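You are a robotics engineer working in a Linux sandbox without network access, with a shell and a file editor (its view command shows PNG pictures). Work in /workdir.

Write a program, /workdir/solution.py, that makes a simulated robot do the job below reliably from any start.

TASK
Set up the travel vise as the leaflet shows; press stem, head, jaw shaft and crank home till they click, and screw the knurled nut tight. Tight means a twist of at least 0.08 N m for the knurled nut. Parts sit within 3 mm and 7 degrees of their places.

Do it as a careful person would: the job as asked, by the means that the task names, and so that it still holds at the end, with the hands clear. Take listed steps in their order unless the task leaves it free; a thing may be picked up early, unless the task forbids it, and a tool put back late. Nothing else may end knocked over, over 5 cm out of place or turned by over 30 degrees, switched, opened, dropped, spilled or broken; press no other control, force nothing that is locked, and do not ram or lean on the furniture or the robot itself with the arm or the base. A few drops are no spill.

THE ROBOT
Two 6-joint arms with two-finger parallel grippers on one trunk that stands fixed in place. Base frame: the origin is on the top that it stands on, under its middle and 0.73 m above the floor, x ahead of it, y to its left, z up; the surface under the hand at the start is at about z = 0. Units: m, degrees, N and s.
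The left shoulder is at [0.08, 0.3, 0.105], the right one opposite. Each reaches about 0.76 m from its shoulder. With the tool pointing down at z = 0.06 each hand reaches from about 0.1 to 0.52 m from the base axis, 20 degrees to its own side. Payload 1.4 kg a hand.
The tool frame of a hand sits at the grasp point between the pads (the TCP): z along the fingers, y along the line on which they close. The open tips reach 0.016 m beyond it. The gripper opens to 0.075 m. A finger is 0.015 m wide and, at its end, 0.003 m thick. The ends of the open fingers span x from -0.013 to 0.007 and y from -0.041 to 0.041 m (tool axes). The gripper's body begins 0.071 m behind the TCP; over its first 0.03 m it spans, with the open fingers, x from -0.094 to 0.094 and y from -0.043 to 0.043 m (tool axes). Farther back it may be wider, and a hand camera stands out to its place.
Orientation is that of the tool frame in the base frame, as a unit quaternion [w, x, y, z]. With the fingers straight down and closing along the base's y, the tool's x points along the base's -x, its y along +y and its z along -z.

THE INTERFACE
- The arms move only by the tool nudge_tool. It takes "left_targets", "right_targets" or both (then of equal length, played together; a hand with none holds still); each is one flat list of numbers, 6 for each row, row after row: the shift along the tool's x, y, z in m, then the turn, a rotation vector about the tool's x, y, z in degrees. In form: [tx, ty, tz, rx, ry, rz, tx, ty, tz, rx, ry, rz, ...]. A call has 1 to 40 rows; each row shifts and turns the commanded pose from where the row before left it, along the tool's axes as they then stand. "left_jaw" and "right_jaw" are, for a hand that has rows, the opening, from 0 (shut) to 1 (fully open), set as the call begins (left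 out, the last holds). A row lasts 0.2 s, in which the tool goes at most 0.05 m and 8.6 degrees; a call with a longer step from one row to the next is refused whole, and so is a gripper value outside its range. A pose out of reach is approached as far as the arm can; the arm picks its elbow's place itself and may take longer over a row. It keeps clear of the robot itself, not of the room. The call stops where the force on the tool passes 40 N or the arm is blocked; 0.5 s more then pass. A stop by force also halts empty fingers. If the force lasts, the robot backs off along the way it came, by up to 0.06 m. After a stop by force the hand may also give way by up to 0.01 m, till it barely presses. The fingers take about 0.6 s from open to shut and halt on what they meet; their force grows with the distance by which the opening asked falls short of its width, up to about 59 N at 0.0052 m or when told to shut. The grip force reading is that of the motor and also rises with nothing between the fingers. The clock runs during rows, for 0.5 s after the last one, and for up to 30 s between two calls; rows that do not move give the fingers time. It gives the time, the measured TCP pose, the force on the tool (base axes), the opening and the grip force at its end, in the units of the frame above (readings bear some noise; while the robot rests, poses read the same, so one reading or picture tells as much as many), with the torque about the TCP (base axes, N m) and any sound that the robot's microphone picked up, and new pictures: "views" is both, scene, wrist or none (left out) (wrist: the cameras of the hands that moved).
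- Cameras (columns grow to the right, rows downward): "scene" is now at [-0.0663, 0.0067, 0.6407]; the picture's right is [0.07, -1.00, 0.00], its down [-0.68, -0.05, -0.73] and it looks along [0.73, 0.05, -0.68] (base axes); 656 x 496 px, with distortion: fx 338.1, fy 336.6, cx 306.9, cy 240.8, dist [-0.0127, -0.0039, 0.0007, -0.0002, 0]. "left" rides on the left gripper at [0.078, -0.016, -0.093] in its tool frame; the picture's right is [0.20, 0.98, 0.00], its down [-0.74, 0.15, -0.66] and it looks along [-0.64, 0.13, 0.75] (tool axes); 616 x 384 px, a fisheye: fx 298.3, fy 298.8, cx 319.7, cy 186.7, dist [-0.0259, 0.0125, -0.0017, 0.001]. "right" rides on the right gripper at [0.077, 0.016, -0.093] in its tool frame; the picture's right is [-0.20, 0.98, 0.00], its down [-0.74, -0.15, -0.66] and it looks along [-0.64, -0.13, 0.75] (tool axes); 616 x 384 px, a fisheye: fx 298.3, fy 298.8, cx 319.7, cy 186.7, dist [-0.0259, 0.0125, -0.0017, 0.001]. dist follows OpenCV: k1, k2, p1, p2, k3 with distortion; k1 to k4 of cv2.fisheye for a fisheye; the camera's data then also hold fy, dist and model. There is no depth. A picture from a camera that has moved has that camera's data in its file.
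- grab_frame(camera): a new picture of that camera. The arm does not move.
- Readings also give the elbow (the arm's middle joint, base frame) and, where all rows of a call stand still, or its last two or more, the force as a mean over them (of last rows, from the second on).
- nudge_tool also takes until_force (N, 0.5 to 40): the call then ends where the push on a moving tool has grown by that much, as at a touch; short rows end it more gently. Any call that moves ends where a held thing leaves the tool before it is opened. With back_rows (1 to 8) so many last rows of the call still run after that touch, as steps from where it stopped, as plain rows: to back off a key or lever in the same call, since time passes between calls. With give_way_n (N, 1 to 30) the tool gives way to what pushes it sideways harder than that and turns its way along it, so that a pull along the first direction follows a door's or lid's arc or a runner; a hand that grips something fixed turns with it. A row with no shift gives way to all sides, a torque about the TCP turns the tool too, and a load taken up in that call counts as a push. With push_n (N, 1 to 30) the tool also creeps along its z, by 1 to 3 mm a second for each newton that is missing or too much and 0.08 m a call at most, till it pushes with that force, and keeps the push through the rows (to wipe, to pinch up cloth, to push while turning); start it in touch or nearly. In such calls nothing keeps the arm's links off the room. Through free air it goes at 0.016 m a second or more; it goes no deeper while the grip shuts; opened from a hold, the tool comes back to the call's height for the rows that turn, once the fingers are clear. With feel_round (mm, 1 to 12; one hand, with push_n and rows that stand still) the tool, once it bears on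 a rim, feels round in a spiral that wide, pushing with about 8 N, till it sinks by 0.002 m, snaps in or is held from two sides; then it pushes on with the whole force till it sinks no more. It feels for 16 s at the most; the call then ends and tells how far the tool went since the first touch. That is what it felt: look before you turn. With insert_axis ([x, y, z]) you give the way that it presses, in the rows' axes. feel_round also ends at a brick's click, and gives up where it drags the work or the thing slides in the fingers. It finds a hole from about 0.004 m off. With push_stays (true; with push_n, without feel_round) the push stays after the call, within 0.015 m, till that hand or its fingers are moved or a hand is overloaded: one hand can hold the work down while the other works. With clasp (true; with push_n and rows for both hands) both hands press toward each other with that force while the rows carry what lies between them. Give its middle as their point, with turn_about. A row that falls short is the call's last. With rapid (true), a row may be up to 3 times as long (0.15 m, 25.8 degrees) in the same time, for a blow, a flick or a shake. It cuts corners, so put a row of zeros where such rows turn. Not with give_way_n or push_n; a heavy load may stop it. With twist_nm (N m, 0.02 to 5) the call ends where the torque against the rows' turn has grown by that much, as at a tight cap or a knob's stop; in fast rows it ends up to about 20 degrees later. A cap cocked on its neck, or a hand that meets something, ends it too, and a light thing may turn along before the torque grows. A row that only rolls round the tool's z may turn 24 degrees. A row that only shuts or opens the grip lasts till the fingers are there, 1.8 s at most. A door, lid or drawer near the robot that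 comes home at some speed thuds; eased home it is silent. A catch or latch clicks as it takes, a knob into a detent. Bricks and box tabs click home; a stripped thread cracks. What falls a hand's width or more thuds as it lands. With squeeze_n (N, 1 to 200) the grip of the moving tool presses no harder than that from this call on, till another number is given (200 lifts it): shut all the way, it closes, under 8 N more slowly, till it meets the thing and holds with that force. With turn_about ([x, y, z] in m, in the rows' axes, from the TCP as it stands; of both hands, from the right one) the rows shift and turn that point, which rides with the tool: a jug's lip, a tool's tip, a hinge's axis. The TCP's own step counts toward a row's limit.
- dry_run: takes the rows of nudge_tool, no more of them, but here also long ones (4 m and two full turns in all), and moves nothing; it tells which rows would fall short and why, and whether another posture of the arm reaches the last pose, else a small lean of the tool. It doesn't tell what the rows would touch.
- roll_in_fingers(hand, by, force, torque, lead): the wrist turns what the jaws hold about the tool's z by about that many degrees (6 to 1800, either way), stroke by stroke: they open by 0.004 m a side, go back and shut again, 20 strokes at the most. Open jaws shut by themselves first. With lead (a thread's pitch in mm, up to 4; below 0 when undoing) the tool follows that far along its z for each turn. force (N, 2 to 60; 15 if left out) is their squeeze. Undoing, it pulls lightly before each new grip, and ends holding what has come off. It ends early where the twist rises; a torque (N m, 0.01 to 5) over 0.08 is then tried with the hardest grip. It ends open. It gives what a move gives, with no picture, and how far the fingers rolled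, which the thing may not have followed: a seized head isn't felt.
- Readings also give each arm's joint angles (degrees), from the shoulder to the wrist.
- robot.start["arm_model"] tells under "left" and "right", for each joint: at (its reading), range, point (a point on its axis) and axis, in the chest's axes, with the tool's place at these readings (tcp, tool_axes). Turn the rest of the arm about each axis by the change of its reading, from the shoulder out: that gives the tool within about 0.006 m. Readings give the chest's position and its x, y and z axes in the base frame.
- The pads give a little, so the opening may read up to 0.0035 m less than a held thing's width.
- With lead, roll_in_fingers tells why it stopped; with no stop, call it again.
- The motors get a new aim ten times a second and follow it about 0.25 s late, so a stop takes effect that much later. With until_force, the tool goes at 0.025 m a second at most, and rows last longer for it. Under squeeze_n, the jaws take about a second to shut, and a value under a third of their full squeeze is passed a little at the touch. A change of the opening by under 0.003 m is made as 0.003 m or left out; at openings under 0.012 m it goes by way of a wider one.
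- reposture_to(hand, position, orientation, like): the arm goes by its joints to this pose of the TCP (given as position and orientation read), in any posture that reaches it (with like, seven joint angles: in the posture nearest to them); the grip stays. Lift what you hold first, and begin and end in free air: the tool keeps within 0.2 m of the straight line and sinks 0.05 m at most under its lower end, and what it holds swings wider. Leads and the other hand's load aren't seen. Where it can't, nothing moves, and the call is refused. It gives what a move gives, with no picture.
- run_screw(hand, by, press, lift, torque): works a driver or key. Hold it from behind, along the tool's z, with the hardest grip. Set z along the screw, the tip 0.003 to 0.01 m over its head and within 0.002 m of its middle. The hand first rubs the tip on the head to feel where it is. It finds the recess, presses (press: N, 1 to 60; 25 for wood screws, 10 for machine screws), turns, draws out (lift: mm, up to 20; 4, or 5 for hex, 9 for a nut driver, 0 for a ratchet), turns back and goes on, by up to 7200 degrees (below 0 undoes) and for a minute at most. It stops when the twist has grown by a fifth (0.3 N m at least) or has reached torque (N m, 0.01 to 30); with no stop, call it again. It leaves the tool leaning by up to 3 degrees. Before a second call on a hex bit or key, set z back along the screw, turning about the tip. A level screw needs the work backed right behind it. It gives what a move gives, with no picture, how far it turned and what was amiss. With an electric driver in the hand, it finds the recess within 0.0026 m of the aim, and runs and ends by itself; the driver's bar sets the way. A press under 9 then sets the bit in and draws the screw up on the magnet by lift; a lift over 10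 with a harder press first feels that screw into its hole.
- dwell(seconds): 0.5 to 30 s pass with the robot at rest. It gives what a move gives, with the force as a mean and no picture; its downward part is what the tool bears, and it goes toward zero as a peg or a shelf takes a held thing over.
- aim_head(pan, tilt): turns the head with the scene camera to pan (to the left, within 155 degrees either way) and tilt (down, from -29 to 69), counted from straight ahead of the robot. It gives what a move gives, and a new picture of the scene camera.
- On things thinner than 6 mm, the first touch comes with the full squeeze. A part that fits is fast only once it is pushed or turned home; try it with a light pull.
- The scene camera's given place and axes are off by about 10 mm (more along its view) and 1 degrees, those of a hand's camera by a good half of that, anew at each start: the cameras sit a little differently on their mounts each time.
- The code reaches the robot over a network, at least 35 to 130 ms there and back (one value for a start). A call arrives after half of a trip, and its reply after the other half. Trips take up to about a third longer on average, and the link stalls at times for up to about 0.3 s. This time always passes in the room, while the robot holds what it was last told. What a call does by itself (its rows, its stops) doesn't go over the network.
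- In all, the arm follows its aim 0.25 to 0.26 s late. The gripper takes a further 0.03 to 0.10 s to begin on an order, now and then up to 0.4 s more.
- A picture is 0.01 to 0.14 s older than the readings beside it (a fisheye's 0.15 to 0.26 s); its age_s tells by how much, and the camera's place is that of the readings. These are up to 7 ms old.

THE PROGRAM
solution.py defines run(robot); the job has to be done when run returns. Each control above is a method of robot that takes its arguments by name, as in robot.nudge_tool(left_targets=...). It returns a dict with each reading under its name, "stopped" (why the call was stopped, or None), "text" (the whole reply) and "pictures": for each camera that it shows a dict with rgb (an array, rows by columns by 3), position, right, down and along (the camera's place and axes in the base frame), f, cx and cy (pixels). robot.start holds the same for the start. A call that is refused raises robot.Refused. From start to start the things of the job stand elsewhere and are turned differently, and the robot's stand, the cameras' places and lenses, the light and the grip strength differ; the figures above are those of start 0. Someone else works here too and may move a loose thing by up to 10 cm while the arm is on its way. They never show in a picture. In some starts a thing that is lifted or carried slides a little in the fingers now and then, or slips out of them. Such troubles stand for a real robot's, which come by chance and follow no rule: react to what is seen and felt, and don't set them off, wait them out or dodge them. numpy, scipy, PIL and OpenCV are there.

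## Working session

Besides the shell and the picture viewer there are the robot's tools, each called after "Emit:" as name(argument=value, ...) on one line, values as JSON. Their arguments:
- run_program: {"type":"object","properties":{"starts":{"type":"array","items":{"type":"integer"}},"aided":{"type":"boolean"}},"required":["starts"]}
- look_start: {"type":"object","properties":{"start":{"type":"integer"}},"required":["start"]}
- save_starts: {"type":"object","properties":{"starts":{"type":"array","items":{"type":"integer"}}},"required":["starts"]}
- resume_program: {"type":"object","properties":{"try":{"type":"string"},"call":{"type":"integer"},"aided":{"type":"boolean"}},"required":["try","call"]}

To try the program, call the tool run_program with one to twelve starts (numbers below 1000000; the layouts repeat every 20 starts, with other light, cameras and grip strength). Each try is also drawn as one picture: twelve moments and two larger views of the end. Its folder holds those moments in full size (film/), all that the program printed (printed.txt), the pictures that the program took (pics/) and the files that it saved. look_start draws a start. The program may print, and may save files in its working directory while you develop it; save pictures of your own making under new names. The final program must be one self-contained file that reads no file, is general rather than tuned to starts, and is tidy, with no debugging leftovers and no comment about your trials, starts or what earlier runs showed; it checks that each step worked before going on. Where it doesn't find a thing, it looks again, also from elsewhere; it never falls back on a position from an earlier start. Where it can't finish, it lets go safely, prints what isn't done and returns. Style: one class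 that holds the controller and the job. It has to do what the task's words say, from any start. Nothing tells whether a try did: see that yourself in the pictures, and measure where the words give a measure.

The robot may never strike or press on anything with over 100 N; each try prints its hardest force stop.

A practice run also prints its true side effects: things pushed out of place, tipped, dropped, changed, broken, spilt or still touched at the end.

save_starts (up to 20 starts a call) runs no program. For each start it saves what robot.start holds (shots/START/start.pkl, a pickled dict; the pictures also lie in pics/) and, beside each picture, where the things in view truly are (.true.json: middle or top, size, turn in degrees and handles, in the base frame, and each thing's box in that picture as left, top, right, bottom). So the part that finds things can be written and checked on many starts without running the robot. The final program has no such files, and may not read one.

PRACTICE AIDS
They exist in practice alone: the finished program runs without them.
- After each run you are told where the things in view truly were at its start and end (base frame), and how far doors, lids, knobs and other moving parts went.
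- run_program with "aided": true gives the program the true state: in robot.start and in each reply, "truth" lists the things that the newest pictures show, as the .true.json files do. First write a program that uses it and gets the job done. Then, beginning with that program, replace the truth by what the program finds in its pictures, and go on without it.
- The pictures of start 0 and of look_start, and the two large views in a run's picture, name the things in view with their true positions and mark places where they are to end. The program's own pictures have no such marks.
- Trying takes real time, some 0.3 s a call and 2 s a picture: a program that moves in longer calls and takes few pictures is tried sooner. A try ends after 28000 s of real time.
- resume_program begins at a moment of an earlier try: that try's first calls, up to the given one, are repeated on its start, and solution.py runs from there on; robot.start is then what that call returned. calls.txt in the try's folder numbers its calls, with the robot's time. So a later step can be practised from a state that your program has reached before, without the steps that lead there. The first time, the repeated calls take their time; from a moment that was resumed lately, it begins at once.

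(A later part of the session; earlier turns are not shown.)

View /workdir/shots/9/pics/000_scene.png

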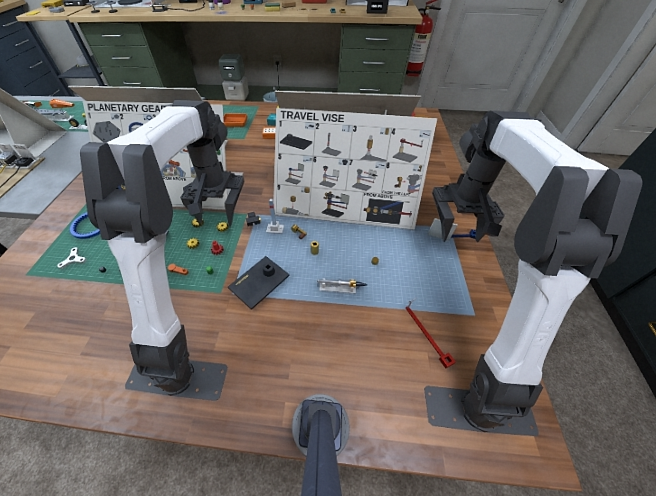

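```bash
cd /workdir; wc -l src/*.py; ls dev
```

```text
   184 src/a_geom.py
    86 src/b_models.py
   260 src/c_vision.py
    60 src/d_arm.py
   143 src/e_find.py
   135 src/f_grips.py
   518 src/g_class.py
   197 src/h_plan.py
   506 src/i_act.py
   101 src/j_job.py
     4 src/z_run.py
  2194 total
__pycache__
cam.py
col.py
dims.py
drop.sh
ed.py
env.py
fing.py
full.sh
grid.py
hooks.py
kin.py
last.sh
lib0.py
m.py
mk.py
shots.py
show.py
sum.py
t1.py
t10.py
t11.py
t12.py
t13.py
t14.py
t15.py
t16.py
t17.py
t18.py
t19.py
t2.py
t20.py
t21.py
t22.py
t23.py
t24.py
t25.py
t26.py
t27.py
t28.py
t29.py
t3.py
t30.py
t31.py
t32.py
t33.py
t34.py
t4.py
t5.py
t6.py
t7.py
t8.py
t9.py
z.py
```

```bash
cd /workdir; cat src/a_geom.py src/b_models.py src/d_arm.py src/f_grips.py
```

```text
"""Sets up the travel vise as its leaflet shows.

Every part has a model of convex solids. The models are fitted to the edges and colours of the pictures, and
one Kalman filter holds the parts' poses together with the errors of the joints and of the cameras' mounts.
Grips and paths are planned against the same models. Lengths are in metres; the models are given in mm.
"""
import itertools
import re
from types import SimpleNamespace as Record

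import cv2
import numpy as np
from scipy.spatial import ConvexHull, KDTree
from scipy.spatial.distance import cdist
from scipy.spatial.transform import Rotation

MM = 0.001
DEG = np.pi / 180
X, Y, Z = np.eye(3)


# ---------------------------------------------------------------- poses

def unit(v):
    return v / (np.linalg.norm(v, axis=-1, keepdims=True) + 1e-12)


def pose(rotation=np.eye(3), position=(0, 0, 0)):
    m = np.eye(4)
    m[:3, :3], m[:3, 3] = rotation, position
    return m


def shift(vector):
    return pose(position=vector)


def turn(axis, degrees):
    return pose(cv2.Rodrigues(np.asarray(axis, float) * degrees * DEG)[0])


def inverse(m):
    return pose(m[:3, :3].T, -m[:3, :3].T @ m[:3, 3])


def carry(m, points):
    return points @ m[:3, :3].T + m[:3, 3]


def from_twist(twist):
    """The pose of a twist: a rotation vector, then a shift."""
    return pose(cv2.Rodrigues(np.array(twist[:3], float))[0], twist[3:])


def to_twist(m):
    return np.r_[Rotation.from_matrix(m[:3, :3]).as_rotvec(), m[:3, 3]]


def skew(v):
    return np.array([[0, -v[2], v[1]], [v[2], 0, -v[0]], [-v[1], v[0], 0.0]])


def adjoint(m):
    """Takes a small twist from the frame m into the frame in which m is given."""
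    a = np.zeros((6, 6))
    a[:3, :3] = a[3:, 3:] = m[:3, :3]
    a[3:, :3] = skew(m[:3, 3]) @ m[:3, :3]
    return a


def spread(degrees, millimetres):
    """The covariance of a twist."""
    return np.diag(np.r_[np.ones(3) * degrees * DEG, np.ones(3) * millimetres * MM] ** 2)


def gap(a, b):
    """How far two poses are apart, in metres and degrees."""
    twist = to_twist(inverse(a) @ b)
    return np.linalg.norm(twist[3:]), np.linalg.norm(twist[:3]) / DEG


def heading(m):
    return np.arctan2(m[1, 0], m[0, 0]) / DEG


# ---------------------------------------------------------------- models

COLOURS = DARK, BRASS, RED, BLUE, STEEL, WHITE, BROWN = range(7)


def solid(points, colour):
    """The convex hull of points (mm), with its faces and edges."""
    points = np.asarray(points, float) * MM
    hull = ConvexHull(points)
    normals = hull.equations[:, :3]
    edges = []
    for i, corners in enumerate(hull.simplices):
        for k, j in enumerate(hull.neighbors[i]):
            if j > i and normals[i] @ normals[j] < 0.9995:
                edges.append((*points[np.delete(corners, k)], normals[i], normals[j]))
    _, first = np.unique(np.round(hull.equations, 5) + 0.0, axis=0, return_index=True)
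    corners = points[hull.vertices]
    middle = (corners.min(0) + corners.max(0)) / 2
    return Record(planes=hull.equations[first], corners=corners, edges=edges, colour=colour, middle=middle,
                  radius=np.linalg.norm(corners - middle, axis=1).max(),
                  triangles=points[hull.simplices], normals=normals)


def box(xs, ys, zs, colour):
    return solid(list(itertools.product(xs, ys, zs)), colour)


def ring(axis, at, radius, centre=(0, 0, 0), sides=28):
    """The corners (mm) of a circle about a coordinate axis; of a square, if it has four sides."""
    angles = (np.arange(sides) + 0.5) * 2 * np.pi / sides
    radius = radius * (np.sqrt(2) if sides == 4 else 1.003)
    flat = np.c_[np.full(sides, at), radius * np.cos(angles), radius * np.sin(angles)]
    return np.roll(flat, int(np.argmax(axis)), axis=1) + centre


def turned(axis, profile, colour, centre=(0, 0, 0), sides=28):
    """A solid of revolution from (place along the axis, radius) pairs."""
    return solid(np.vstack([ring(axis, at, radius, centre, sides) for at, radius in profile]), colour)


def model(solids, holes=()):
    """Points along the edges and on the faces of a thing. A hole is its rim, its outward normal and its colour."""
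    rows = []

    def add_edge(a, b, left, right, colour, kind):
        length = np.linalg.norm(b - a)
        count = int(np.ceil(length / np.clip(length / 14, 1.3 * MM, 6 * MM)))
        for t in (np.arange(count) + 0.5) / count:
            rows.append(np.r_[a + t * (b - a), (b - a) / length, left, right, length / count, colour, kind])

    for s in solids:
        for a, b, left, right in s.edges:
            add_edge(a, b, left, right, s.colour, left @ right < 0.8)
    for rim, normal, colour in holes:
        for a, b in zip(rim * MM, np.roll(rim, 1, axis=0) * MM):
            add_edge(a, b, normal, normal, colour, 2)
    edges = np.array(rows)
    edges = edges[depth_in(solids, edges[:, :3]) < 0.1 * MM]
    triangles = np.vstack([s.triangles for s in solids])
    area = np.linalg.norm(np.cross(triangles[:, 1] - triangles[:, 0], triangles[:, 2] - triangles[:, 0]), axis=1)
    random = np.random.default_rng(0)
    chosen = np.searchsorted(np.cumsum(area), (np.arange(500) + 0.5) / 500 * area.sum())
    spots = np.einsum('nk,nkd->nd', random.dirichlet([1.5] * 3, len(chosen)), triangles[chosen])
    normals = np.vstack([s.normals for s in solids])[chosen]
    colours = np.concatenate([np.full(len(s.triangles), s.colour) for s in solids])[chosen]
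    bare = depth_in(solids, spots + 0.3 * MM * normals) < 0
    for rim, normal, _ in holes:
        bare &= np.linalg.norm(spots - rim.mean(0) * MM, axis=1) > np.linalg.norm(rim[0] - rim.mean(0)) * MM
    corners = np.vstack([s.corners for s in solids])
    middle = (corners.min(0) + corners.max(0)) / 2
    return Record(solids=solids, points=edges[:, :3], tangents=edges[:, 3:6], left=edges[:, 6:9],
                  right=edges[:, 9:12], lengths=edges[:, 12], colours=edges[:, 13].astype(int),
                  kinds=edges[:, 14].astype(int), spots=spots[bare], spot_normals=normals[bare],
                  spot_colours=colours[bare], corners=corners, middle=middle,
                  radius=np.linalg.norm(corners - middle, axis=1).max())


def depth_in(solids, points):
    """How deep points lie in the solids; negative outside."""
    return np.max([-(points @ s.planes[:, :3].T + s.planes[:, 3]).max(-1) for s in solids], axis=0)


def blocked(solids, eye, points, grow=-0.15 * MM):
    """Which of the lines from the eye to the points pass through a solid."""
    hit = np.zeros(len(points), bool)
    rays = points - eye
    lengths = np.linalg.norm(rays, axis=1)
    for s in solids:
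        along = np.clip(rays @ (s.middle - eye) / lengths ** 2, 0, 1)
        near = np.nonzero(~hit & (np.linalg.norm(eye + along[:, None] * rays - s.middle, axis=1)
                                  < s.radius + abs(grow)))[0]
        if len(near):
            rate = rays[near] @ s.planes[:, :3].T + 1e-12
            t = (grow - s.planes[:, :3] @ eye - s.planes[:, 3]) / rate
            enter, leave = np.where(rate < 0, t, 0).max(1), np.where(rate > 0, t, 1).min(1)
            hit[near] = np.maximum(enter, 0) < np.minimum(leave, 1)
    return hit


def collar(colour):
    return turned(Z, [(0, 11), (13, 11)], colour, sides=4)


def bar(start, end, colour):
    """The arm of a collar between two points (x, y)."""
    start, end = np.array(start, float), np.array(end, float)
    side = unit(end - start)[::-1] * [4, -4]
    return solid([(*(p + k * side), z) for p in (start, end) for k in (1, -1) for z in (0, 4)], colour)


def wire(start, end):
    return solid(np.vstack([ring(Z, p[2], 1.5, (p[0], p[1], 0), 6) for p in (start, end)]), STEEL)


def square_hole(at, normal, colour):
    return ring(Z, at, 5.3, sides=4), normal, colour


MODELS = {
    'pedestal': model([box((-30, 100), (-45, 45), (0, 8.5), DARK), turned(Z, [(8.5, 15.3), (32, 13)], DARK)],
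                      [square_hole(32, Z, DARK)]),
    'stem': model([turned(Z, [(0, 3.8), (2, 5), (86, 5)], STEEL, sides=4),
                   turned(Z, [(86, 5), (94, 5)], RED, sides=4),
                   turned(Z, [(94, 5), (110, 5), (112, 3.8)], STEEL, sides=4)]),
    'sleeve': model([turned(Z, [(0, 10.1), (0.9, 11), (35.1, 11), (36, 10.1)], BRASS)],
                    [square_hole(36, Z, BRASS), square_hole(0, -Z, BRASS)]),
    'rest': model([collar(RED), bar((11, 0), (138, 0), RED), wire((135, 0, 4), (135, 0, 33.5)),
                   wire((135, 0, 33.5), (135, 11, 44)), wire((135, 0, 33.5), (135, -11, 44))],
                  [square_hole(13, Z, RED), square_hole(0, -Z, RED)]),
    'screen': model([collar(BLUE), bar((8, 4.1), (95, 46.2), BLUE), box((62, 122), (44.5, 48.1), (0, 65.2), WHITE)],
                    [square_hole(13, Z, BLUE), square_hole(0, -Z, BLUE)]),
    'head': model([solid([(x, a * y, b * z) for x in (-19, 19) for y, z in ((11, 6.7), (6.7, 10.3))
                          for a in (1, -1) for b in (1, -1)], DARK),
                   box((-10.9, 10.9), (-10.9, 10.9), (-27.8, -10.3), DARK), turned(X, [(19, 9.7), (22, 9.7)], BRASS),
                   turned(Z, [(10.3, 2.5), (18.2, 2.5)], STEEL, sides=14)],
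                  [(ring(X, -19, 5.1), -X, DARK), (ring(X, 22, 5.1), X, BRASS), square_hole(-27.8, -Z, DARK)]),
    'shaft': model([turned(X, [(-51.3, 3.8), (-48.5, 4.9), (0, 4.9)], STEEL), turned(X, [(0, 9), (6.8, 9)], STEEL),
                    turned(X, [(6.8, 7), (27.8, 7)], STEEL), turned(X, [(27.8, 9), (41.5, 9)], BRASS),
                    turned(X, [(41.5, 5.6), (54, 5), (69.7, 1.5)], DARK)]),
    'crank': model([turned(X, [(-13.8, 10), (0, 10)], BRASS), box((-5.8, 0), (-5, 5), (-37.8, -8), BRASS),
                    turned(X, [(-23.8, 6), (-5.8, 6)], BROWN, centre=(0, 0, -32))], [(ring(X, 0, 5), X, BRASS)]),
    'nut': model([turned(Z, [(0, 9), (13.7, 9)], BRASS)], [(ring(Z, 0, 3), -Z, BRASS)]),
    'holder': model([box((-23, 23), (-16, 16), (-4, -2), WHITE), box((-11, 11), (-11, 11), (-2, 16), WHITE)]),
    'cradle': model([box((-45, 43.5), (-14, 14), (-24, -21), WHITE), box((-38, -32), (-8.3, 8.3), (-21, 0), WHITE),
                     box((32, 38), (-12.4, 12.4), (-21, 0), WHITE)]),
    'leaflet': model([solid([(x, y, z) for y in (-210, 210) for x, z in ((0, 1), (134, 265), (137, 263), (3, 0))],
                            WHITE)]),
}


def finger(side):
    """The finger on one side of the tool's y axis, with its pad at y = 0."""
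    def section(z, far, inner, outer):
        return [(x, side * y, z) for x in (7.3, far) for y in (inner, outer)]
    knuckle, root = section(-9.6, -27.1, 0.9, 7.4), section(-45, -60.2, 3.4, 21.8)
    return [solid(section(16, -3.2, 0.1, 2.8) + section(11.2, -8.5, 0.1, 3.7) + knuckle, DARK),
            solid(knuckle + root, DARK), solid(root + section(-53, -76, 3.4, 25) + section(-61.2, -90, 3.4, 25), DARK)]


def open_fingers(opening):
    """A model of both fingers with only those edges that stand free against the room."""
    shape = model([solid((s.corners + side * Y * opening / 2) / MM, DARK) for side in (1, -1) for s in finger(side)[:2]])
    shape.kinds[:] = 0
    shape.lengths[shape.points[:, 2] < -44.5 * MM] = 0
    return shape


def links(side):
    """The solids of an arm, for each frame of its chain."""
    return {0: [turned(Z, [(0, 48), (145, 55)], DARK, sides=8)],
            1: [box((-38, 38), (-40, 40), (0, 300), WHITE)],
            2: [box((-95, 40), (-55, 55), (-40, 80), DARK), box((-90, -30), (-32, 32), (80, 275), WHITE)],
            3: [box((-88, 30), (-36, 36), (-32, 32), DARK), box((-88, -35), (-32, 32), (32, 104), DARK)],
            6: [box((-94, 9), (-46, 46), (-88, -61), DARK),
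                turned(Z, [(-196, 32), (-88, 32)], DARK, centre=(-44, 0, 0), sides=8),
                box((58, 96), (16 * side - 18, 16 * side + 18), (-118, -75), DARK),
                box((-15, 60), (16 * side - 16, 16 * side + 16), (-125, -103), DARK)]}


FINGERS = {side: finger(side) for side in (1, -1)}
LINKS = {'left': links(-1), 'right': links(1)}
MAST = [turned(Z, [(0, 62), (25, 62)], DARK, sides=8),
        solid(np.vstack([ring(Z, 0, 32, sides=4), ring(Z, 520, 30, (-100, 0, 0), 4)]), DARK)]


# ---------------------------------------------------------------- arms

HANDS = ('left', 'right')
JOINTS = [0, 1, 3, 4, 5, 6]
SHOULDER, UPPER_ARM, FOREARM, WRIST = np.array([(20, 0, 105.1), (0, 0, 264), (-60, 0, 245), (0, 0, 73.9)]) * MM
TIP = np.array([44.1, 0, 166.4]) * MM
STIFFNESS = np.array([80, 80, 80, 10, 10, 10.0])


def rotations(axis, angles):
    k = skew(axis)
    angles = np.asarray(angles)[..., None, None]
    return np.eye(3) + np.sin(angles) * k + (1 - np.cos(angles)) * (k @ k)


def chain(base, q):
    """The frames of the six joints and of the tool. The angles may be stacked."""
    frames = np.zeros(q.shape[:-1] + (7, 4, 4))
    rotation, position = np.eye(3), base
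    links = zip((0 * X, SHOULDER, UPPER_ARM, FOREARM, WRIST, 0 * X), (Z, Y, Y, Y, X, Z))
    for i, (link, axis) in enumerate(links):
        position = position + rotation @ link
        rotation = rotation @ rotations(axis, q[..., i] - (i == 4) * np.pi / 2)
        frames[..., i, :3, :3], frames[..., i, :3, 3] = rotation, position
    frames[..., 6, :3, :3], frames[..., 6, :3, 3] = rotation, position + rotation @ TIP
    frames[..., 3, 3] = 1
    return frames


def tool_at(base, q):
    return chain(base, q)[..., 6, :, :]


def angles_for(base, tool):
    """The joint angles that bring the tool to a pose; the elbow is straight where that is too far away."""
    wrist = tool[..., :3, 3] - tool[..., :3, :3] @ TIP - base
    swing = np.arctan2(wrist[..., 1], wrist[..., 0])
    r = rotations(Z, -swing) @ tool[..., :3, :3]
    pitch = np.arctan2(r[..., 0, 2], r[..., 2, 2]) % (2 * np.pi)
    out = np.hypot(wrist[..., 0], wrist[..., 1]) - SHOULDER[0] - WRIST[2] * np.sin(pitch)
    up = wrist[..., 2] - SHOULDER[2] - WRIST[2] * np.cos(pitch)
    a, b = UPPER_ARM[2], np.linalg.norm(FOREARM)
    bend = np.arccos(np.clip((out ** 2 + up ** 2 - a * a - b * b) / (2 * a * b), -1, 1))
    shoulder = np.arctan2(out, up) - np.arctan2(b * np.sin(bend), a + b * np.cos(bend))
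    elbow = bend - np.arctan2(FOREARM[0], FOREARM[2])
    return np.stack([swing, shoulder, elbow, pitch - shoulder - elbow, np.arccos(np.clip(r[..., 1, 2], -1, 1)),
                     np.arctan2(r[..., 1, 0], r[..., 1, 1])], -1)


def jacobian(base, q):
    """The twist of the tool in the base frame for each joint."""
    frames = chain(base, q)[:6]
    axes = np.array([frame[:3, :3] @ axis for frame, axis in zip(frames, (Z, Y, Y, Y, X, Z))])
    return np.c_[axes, np.cross(frames[:, :3, 3], axes)].T


def other_hand(hand):
    return HANDS[hand == 'left']


# ---------------------------------------------------------------- grips and fits

PAD = np.array([0, 0, 9]) * MM
WIDEST = 0.075
LEANS = {'crank': 40, 'nut': 30, 'rest': 20, 'screen': 20, 'sleeve': 20, 'head': 10}
STEEPEST = {'stem': 35, 'sleeve': 48, 'nut': 23}
HANDLES = {'pedestal': 0.02 * Z, 'rest': 0.007 * Z, 'screen': 0.007 * Z, 'shaft': 0.017 * X}
WEIGHTS = {'pedestal': 7.5, 'stem': 0.8, 'sleeve': 0.8, 'shaft': 0.8}


def balls(solids, slacks):
    """Balls (centre, radius) that cover the solids and stand out from each by its slack (mm) at most."""
    found = []
    for s, slack in zip(solids, np.broadcast_to(slacks, len(solids)) * MM):
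        low, high = s.corners.min(0), s.corners.max(0)
        step = max(slack, (np.prod(high - low) / 2500) ** (1 / 3))
        grid = np.array(list(itertools.product(*(np.linspace(a, b, int((b - a) / step) + 3) for a, b in zip(low, high)))))
        points = np.vstack([grid[depth_in([s], grid) > -1e-6], s.corners])
        radii = depth_in([s], points) + slack
        covers = cdist(points, points) <= radii[:, None]
        bare = np.ones(len(points), bool)
        while bare.any():
            best = np.argmax(covers[:, bare].sum(1))
            found.append(np.r_[points[best], radii[best]])
            bare &= ~covers[best]
    return np.array(found)


FINGER_BALLS = balls(FINGERS[1], [2, 5, 8])
LINK_BALLS = {hand: {k: balls(solids, 9 if k == 6 else 16) for k, solids in LINKS[hand].items()} for hand in LINKS}
HULLS = {name: MODELS[name].corners[ConvexHull(MODELS[name].corners).vertices] for name in LOOKS}
LOAD_BALLS = {name: balls(MODELS[name].solids, 7 if name == 'pedestal' else 3) for name in LOOKS}


def hand_balls(hand, opening):
    finger_balls = FINGER_BALLS + [0, opening / 2, 0, 0]
    return np.vstack([LINK_BALLS[hand][6], finger_balls, finger_balls * [1, -1, 1, 1]])


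def distance_to(solids, place, spheres, reach=0.06):
    """The least distance between solids and each of a stack of sets of balls, up to a reach."""
    centres, radii = carry(inverse(place), spheres[..., :3]), spheres[..., 3]
    least = np.full(radii.shape, reach)
    for s in solids:
        outside = np.maximum(s.corners.min(0) - centres, centres - s.corners.max(0))
        near = outside.max(-1) < radii + reach
        apart = np.maximum(np.linalg.norm(np.maximum(outside[near], 0), axis=1) - 1e-9, -depth_in([s], centres[near]))
        least[near] = np.minimum(least[near], apart - radii[near])
    return least.min(-1)


def grips(name, *pinches):
    """The tool's poses in a part's frame for pinches: a point, the directions across, the width, a cost, and how far
    the pads stay short of the point (all in mm)."""
    found = []
    face = np.array([(x, 0, z) for z in np.arange(-10, 16.5, 2) for x in np.linspace(7, max(0.88 * z - 18.4, -28), 9)])
    face[:, 0] = np.minimum(face[:, 0], 7) * MM
    face[:, 2] *= MM
    for point, directions, width, cost, shallow in pinches:
        for across, sign, angle in itertools.product(directions, (1, -1), range(0, 360, 10)):
            start = Rotation.align_vectors([sign * across, Z if abs(across[2]) < 0.9 else X], [Y, Z], [1e3, 1])[0]
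            tool = pose(start.as_matrix(), np.array(point) * MM) @ turn(Y, angle) @ shift(-PAD - shallow * MM * Z)
            pads = carry(tool, np.vstack([face + k * Y * width * MM / 2 for k in (1, -1)]))
            found.append((tool, width * MM, cost, depth_in(MODELS[name].solids, pads).max() < 0.6 * MM))
    poses, widths, costs, fitting = map(np.array, zip(*found))
    return Record(poses=poses[fitting], widths=widths[fitting], costs=costs[fitting])


def loose_grips(name, world):
    """Pinches from all sides on a part as it lies. They need not fit its faces, and one finger may come to it first."""
    shape, found = MODELS[name], []
    point = carry(world, HANDLES.get(name, shape.middle))
    for yaw, lean, tilt in itertools.product(range(0, 360, 15), range(110, 251, 10), (0, -12, 12)):
        tool = shift(point) @ turn(Z, yaw) @ turn(Y, lean) @ turn(X, tilt) @ shift(-PAD)
        points = carry(inverse(tool) @ world, shape.points)
        across = points[(np.abs(points[:, 0] + 0.01) < 0.022) & (points[:, 2] < 0.02), 1]
        for aside in (0, -0.01, 0.01) if len(across) else ():
            width, grip = np.ptp(across) + 2 * abs(aside), tool @ shift(((across.min() + across.max()) / 2 + aside) * Y)
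            tips = np.array(list(itertools.product((-0.004, 0.007), (-width / 2 - 0.008, width / 2 + 0.008), [0.016])))
            grip[2, 3] += max(3 * MM - carry(grip, tips)[:, 2].min(), 0)
            if width < WIDEST - 0.012 and carry(grip, tips)[:, 2].reshape(2, 2).min(0).max() < 1.6 * point[2]:
                found.append((inverse(world) @ grip, width, abs(tilt) / 8 + width / 0.02))
    poses, widths, costs = map(np.array, zip(*found or [(np.eye(4), 0, np.inf)]))
    return Record(poses=poses, widths=widths, costs=costs)


def steep(name, poses):
    """Whether grips come from above enough to press a part home or to turn it."""
    return poses[..., 2, 2] < -np.cos(STEEPEST[name] * DEG)


def around(axis, first, angles):
    return [turn(axis, angle)[:3, :3] @ first for angle in angles]


LEVEL = around(Z, X, range(0, 180, 15))
GRIPS = {
    'pedestal': grips('pedestal', ((0, 0, 19), (X,), 30, 0, 0), ((0, 0, 19), around(Z, X, (-10, 10)), 30, 0.5, 0)),
    'stem': grips('stem', ((0, 0, 68), (X, Y), 10, 0, 0), ((0, 0, 98), (X, Y), 10, 0.5, 0),
                  *(((k, 0, z), (Y,), 10, 1.5, 0) for k in (5, 6.5) for z in (68, 98))),
    'sleeve': grips('sleeve', ((0, 0, 22), LEVEL, 22, 0, 0), ((2, 0, 22), (Y,), 22, 1, 0)),
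    'rest': grips('rest', ((0, 0, 10.5), (Y,), 22, 0, 0), ((0, 0, 14), (X,), 22, 2, 0)),
    'screen': grips('screen', ((0, 0, 10.5), (Y,), 22, 0, 0), ((0, 0, 14), (X,), 22, 2, 0),
                    ((85, 46.3, 52), (Y,), 3.6, 2, 0)),
    'head': grips('head', ((0, 0, -1), (Y,), 22, 0, 1.5), ((1.5, 0, 0), (X,), 41, 0.5, 1.5)),
    'shaft': grips('shaft', *(((17, 0, 0) + 3.5 * up, (np.cross(up, X),), 14, 0, 0)
                              for up in around(X, Z, range(-30, 31, 15))), ((34.6, 0, 0), (Y,), 18, 0.5, 0)),
    'crank': grips('crank', ((-8, 0, 0), (Y,), 20, 0, 2.5), ((-6.9, 0, 0), (X,), 13.8, 1, 2.5),
                   *(((-6.5, 1.3 * k, -13.9), (unit(Z - 0.125 * k * Y),), 47.8, 1, 2.5) for k in (1, -1))),
    'nut': grips('nut', ((0, 0, 11), LEVEL, 18, 0, 0), ((3, 0, 7), (Y,), 18, 2, 0), ((0, 0, 1.5), (Y,), 18, 2, 0),
                 ((0, 0, 12.5), (Y,), 18, 2, 0)),
}


def fit_on(parent, seat, way, travel, mouth, clicks=False, turns=1):
    """Where (mm) a part sits on another, the way and the travel by which it gets there, the point of it that meets
    the other first, whether it clicks, and in how many turns about its way it may sit."""
    return Record(parent=parent, seats=[shift(np.array(seat) * MM) @ turn(way, k * 360 / turns) for k in range(turns)],
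                  way=way, travel=travel * MM, mouth=np.array(mouth) * MM, clicks=clicks)


FITS = {
    'stem': fit_on('pedestal', (0, 0, 10), -Z, 22, (0, 0, 0), True, 4),
    'sleeve': fit_on('pedestal', (0, 0, 32), -Z, 90, (0, 0, 0), False, 4),
    'rest': fit_on('pedestal', (0, 0, 68.5), -Z, 53.5, (0, 0, 0)),
    'screen': fit_on('pedestal', (0, 0, 82), -Z, 40, (0, 0, 0)),
    'head': fit_on('pedestal', (0, 0, 134), -Z, 15.8, (0, 0, -27.8), True),
    'shaft': fit_on('head', (22, 0, 0), -X, 51.3, (-51.3, 0, 0), True, 24),
    'crank': fit_on('head', (-21, 0, 0), X, 8.3, (0, 0, 0), True),
    'nut': fit_on('head', (0, 0, 10.3), -Z, 7.9, (0, 0, 0), False, 12),
}
BRACING = {'shaft': Record(hand='left', part='head', width=22, lean=15),
           'crank': Record(hand='right', part='shaft', width=18, lean=55)}
STROKE, TIGHT = 140, 0.08
```

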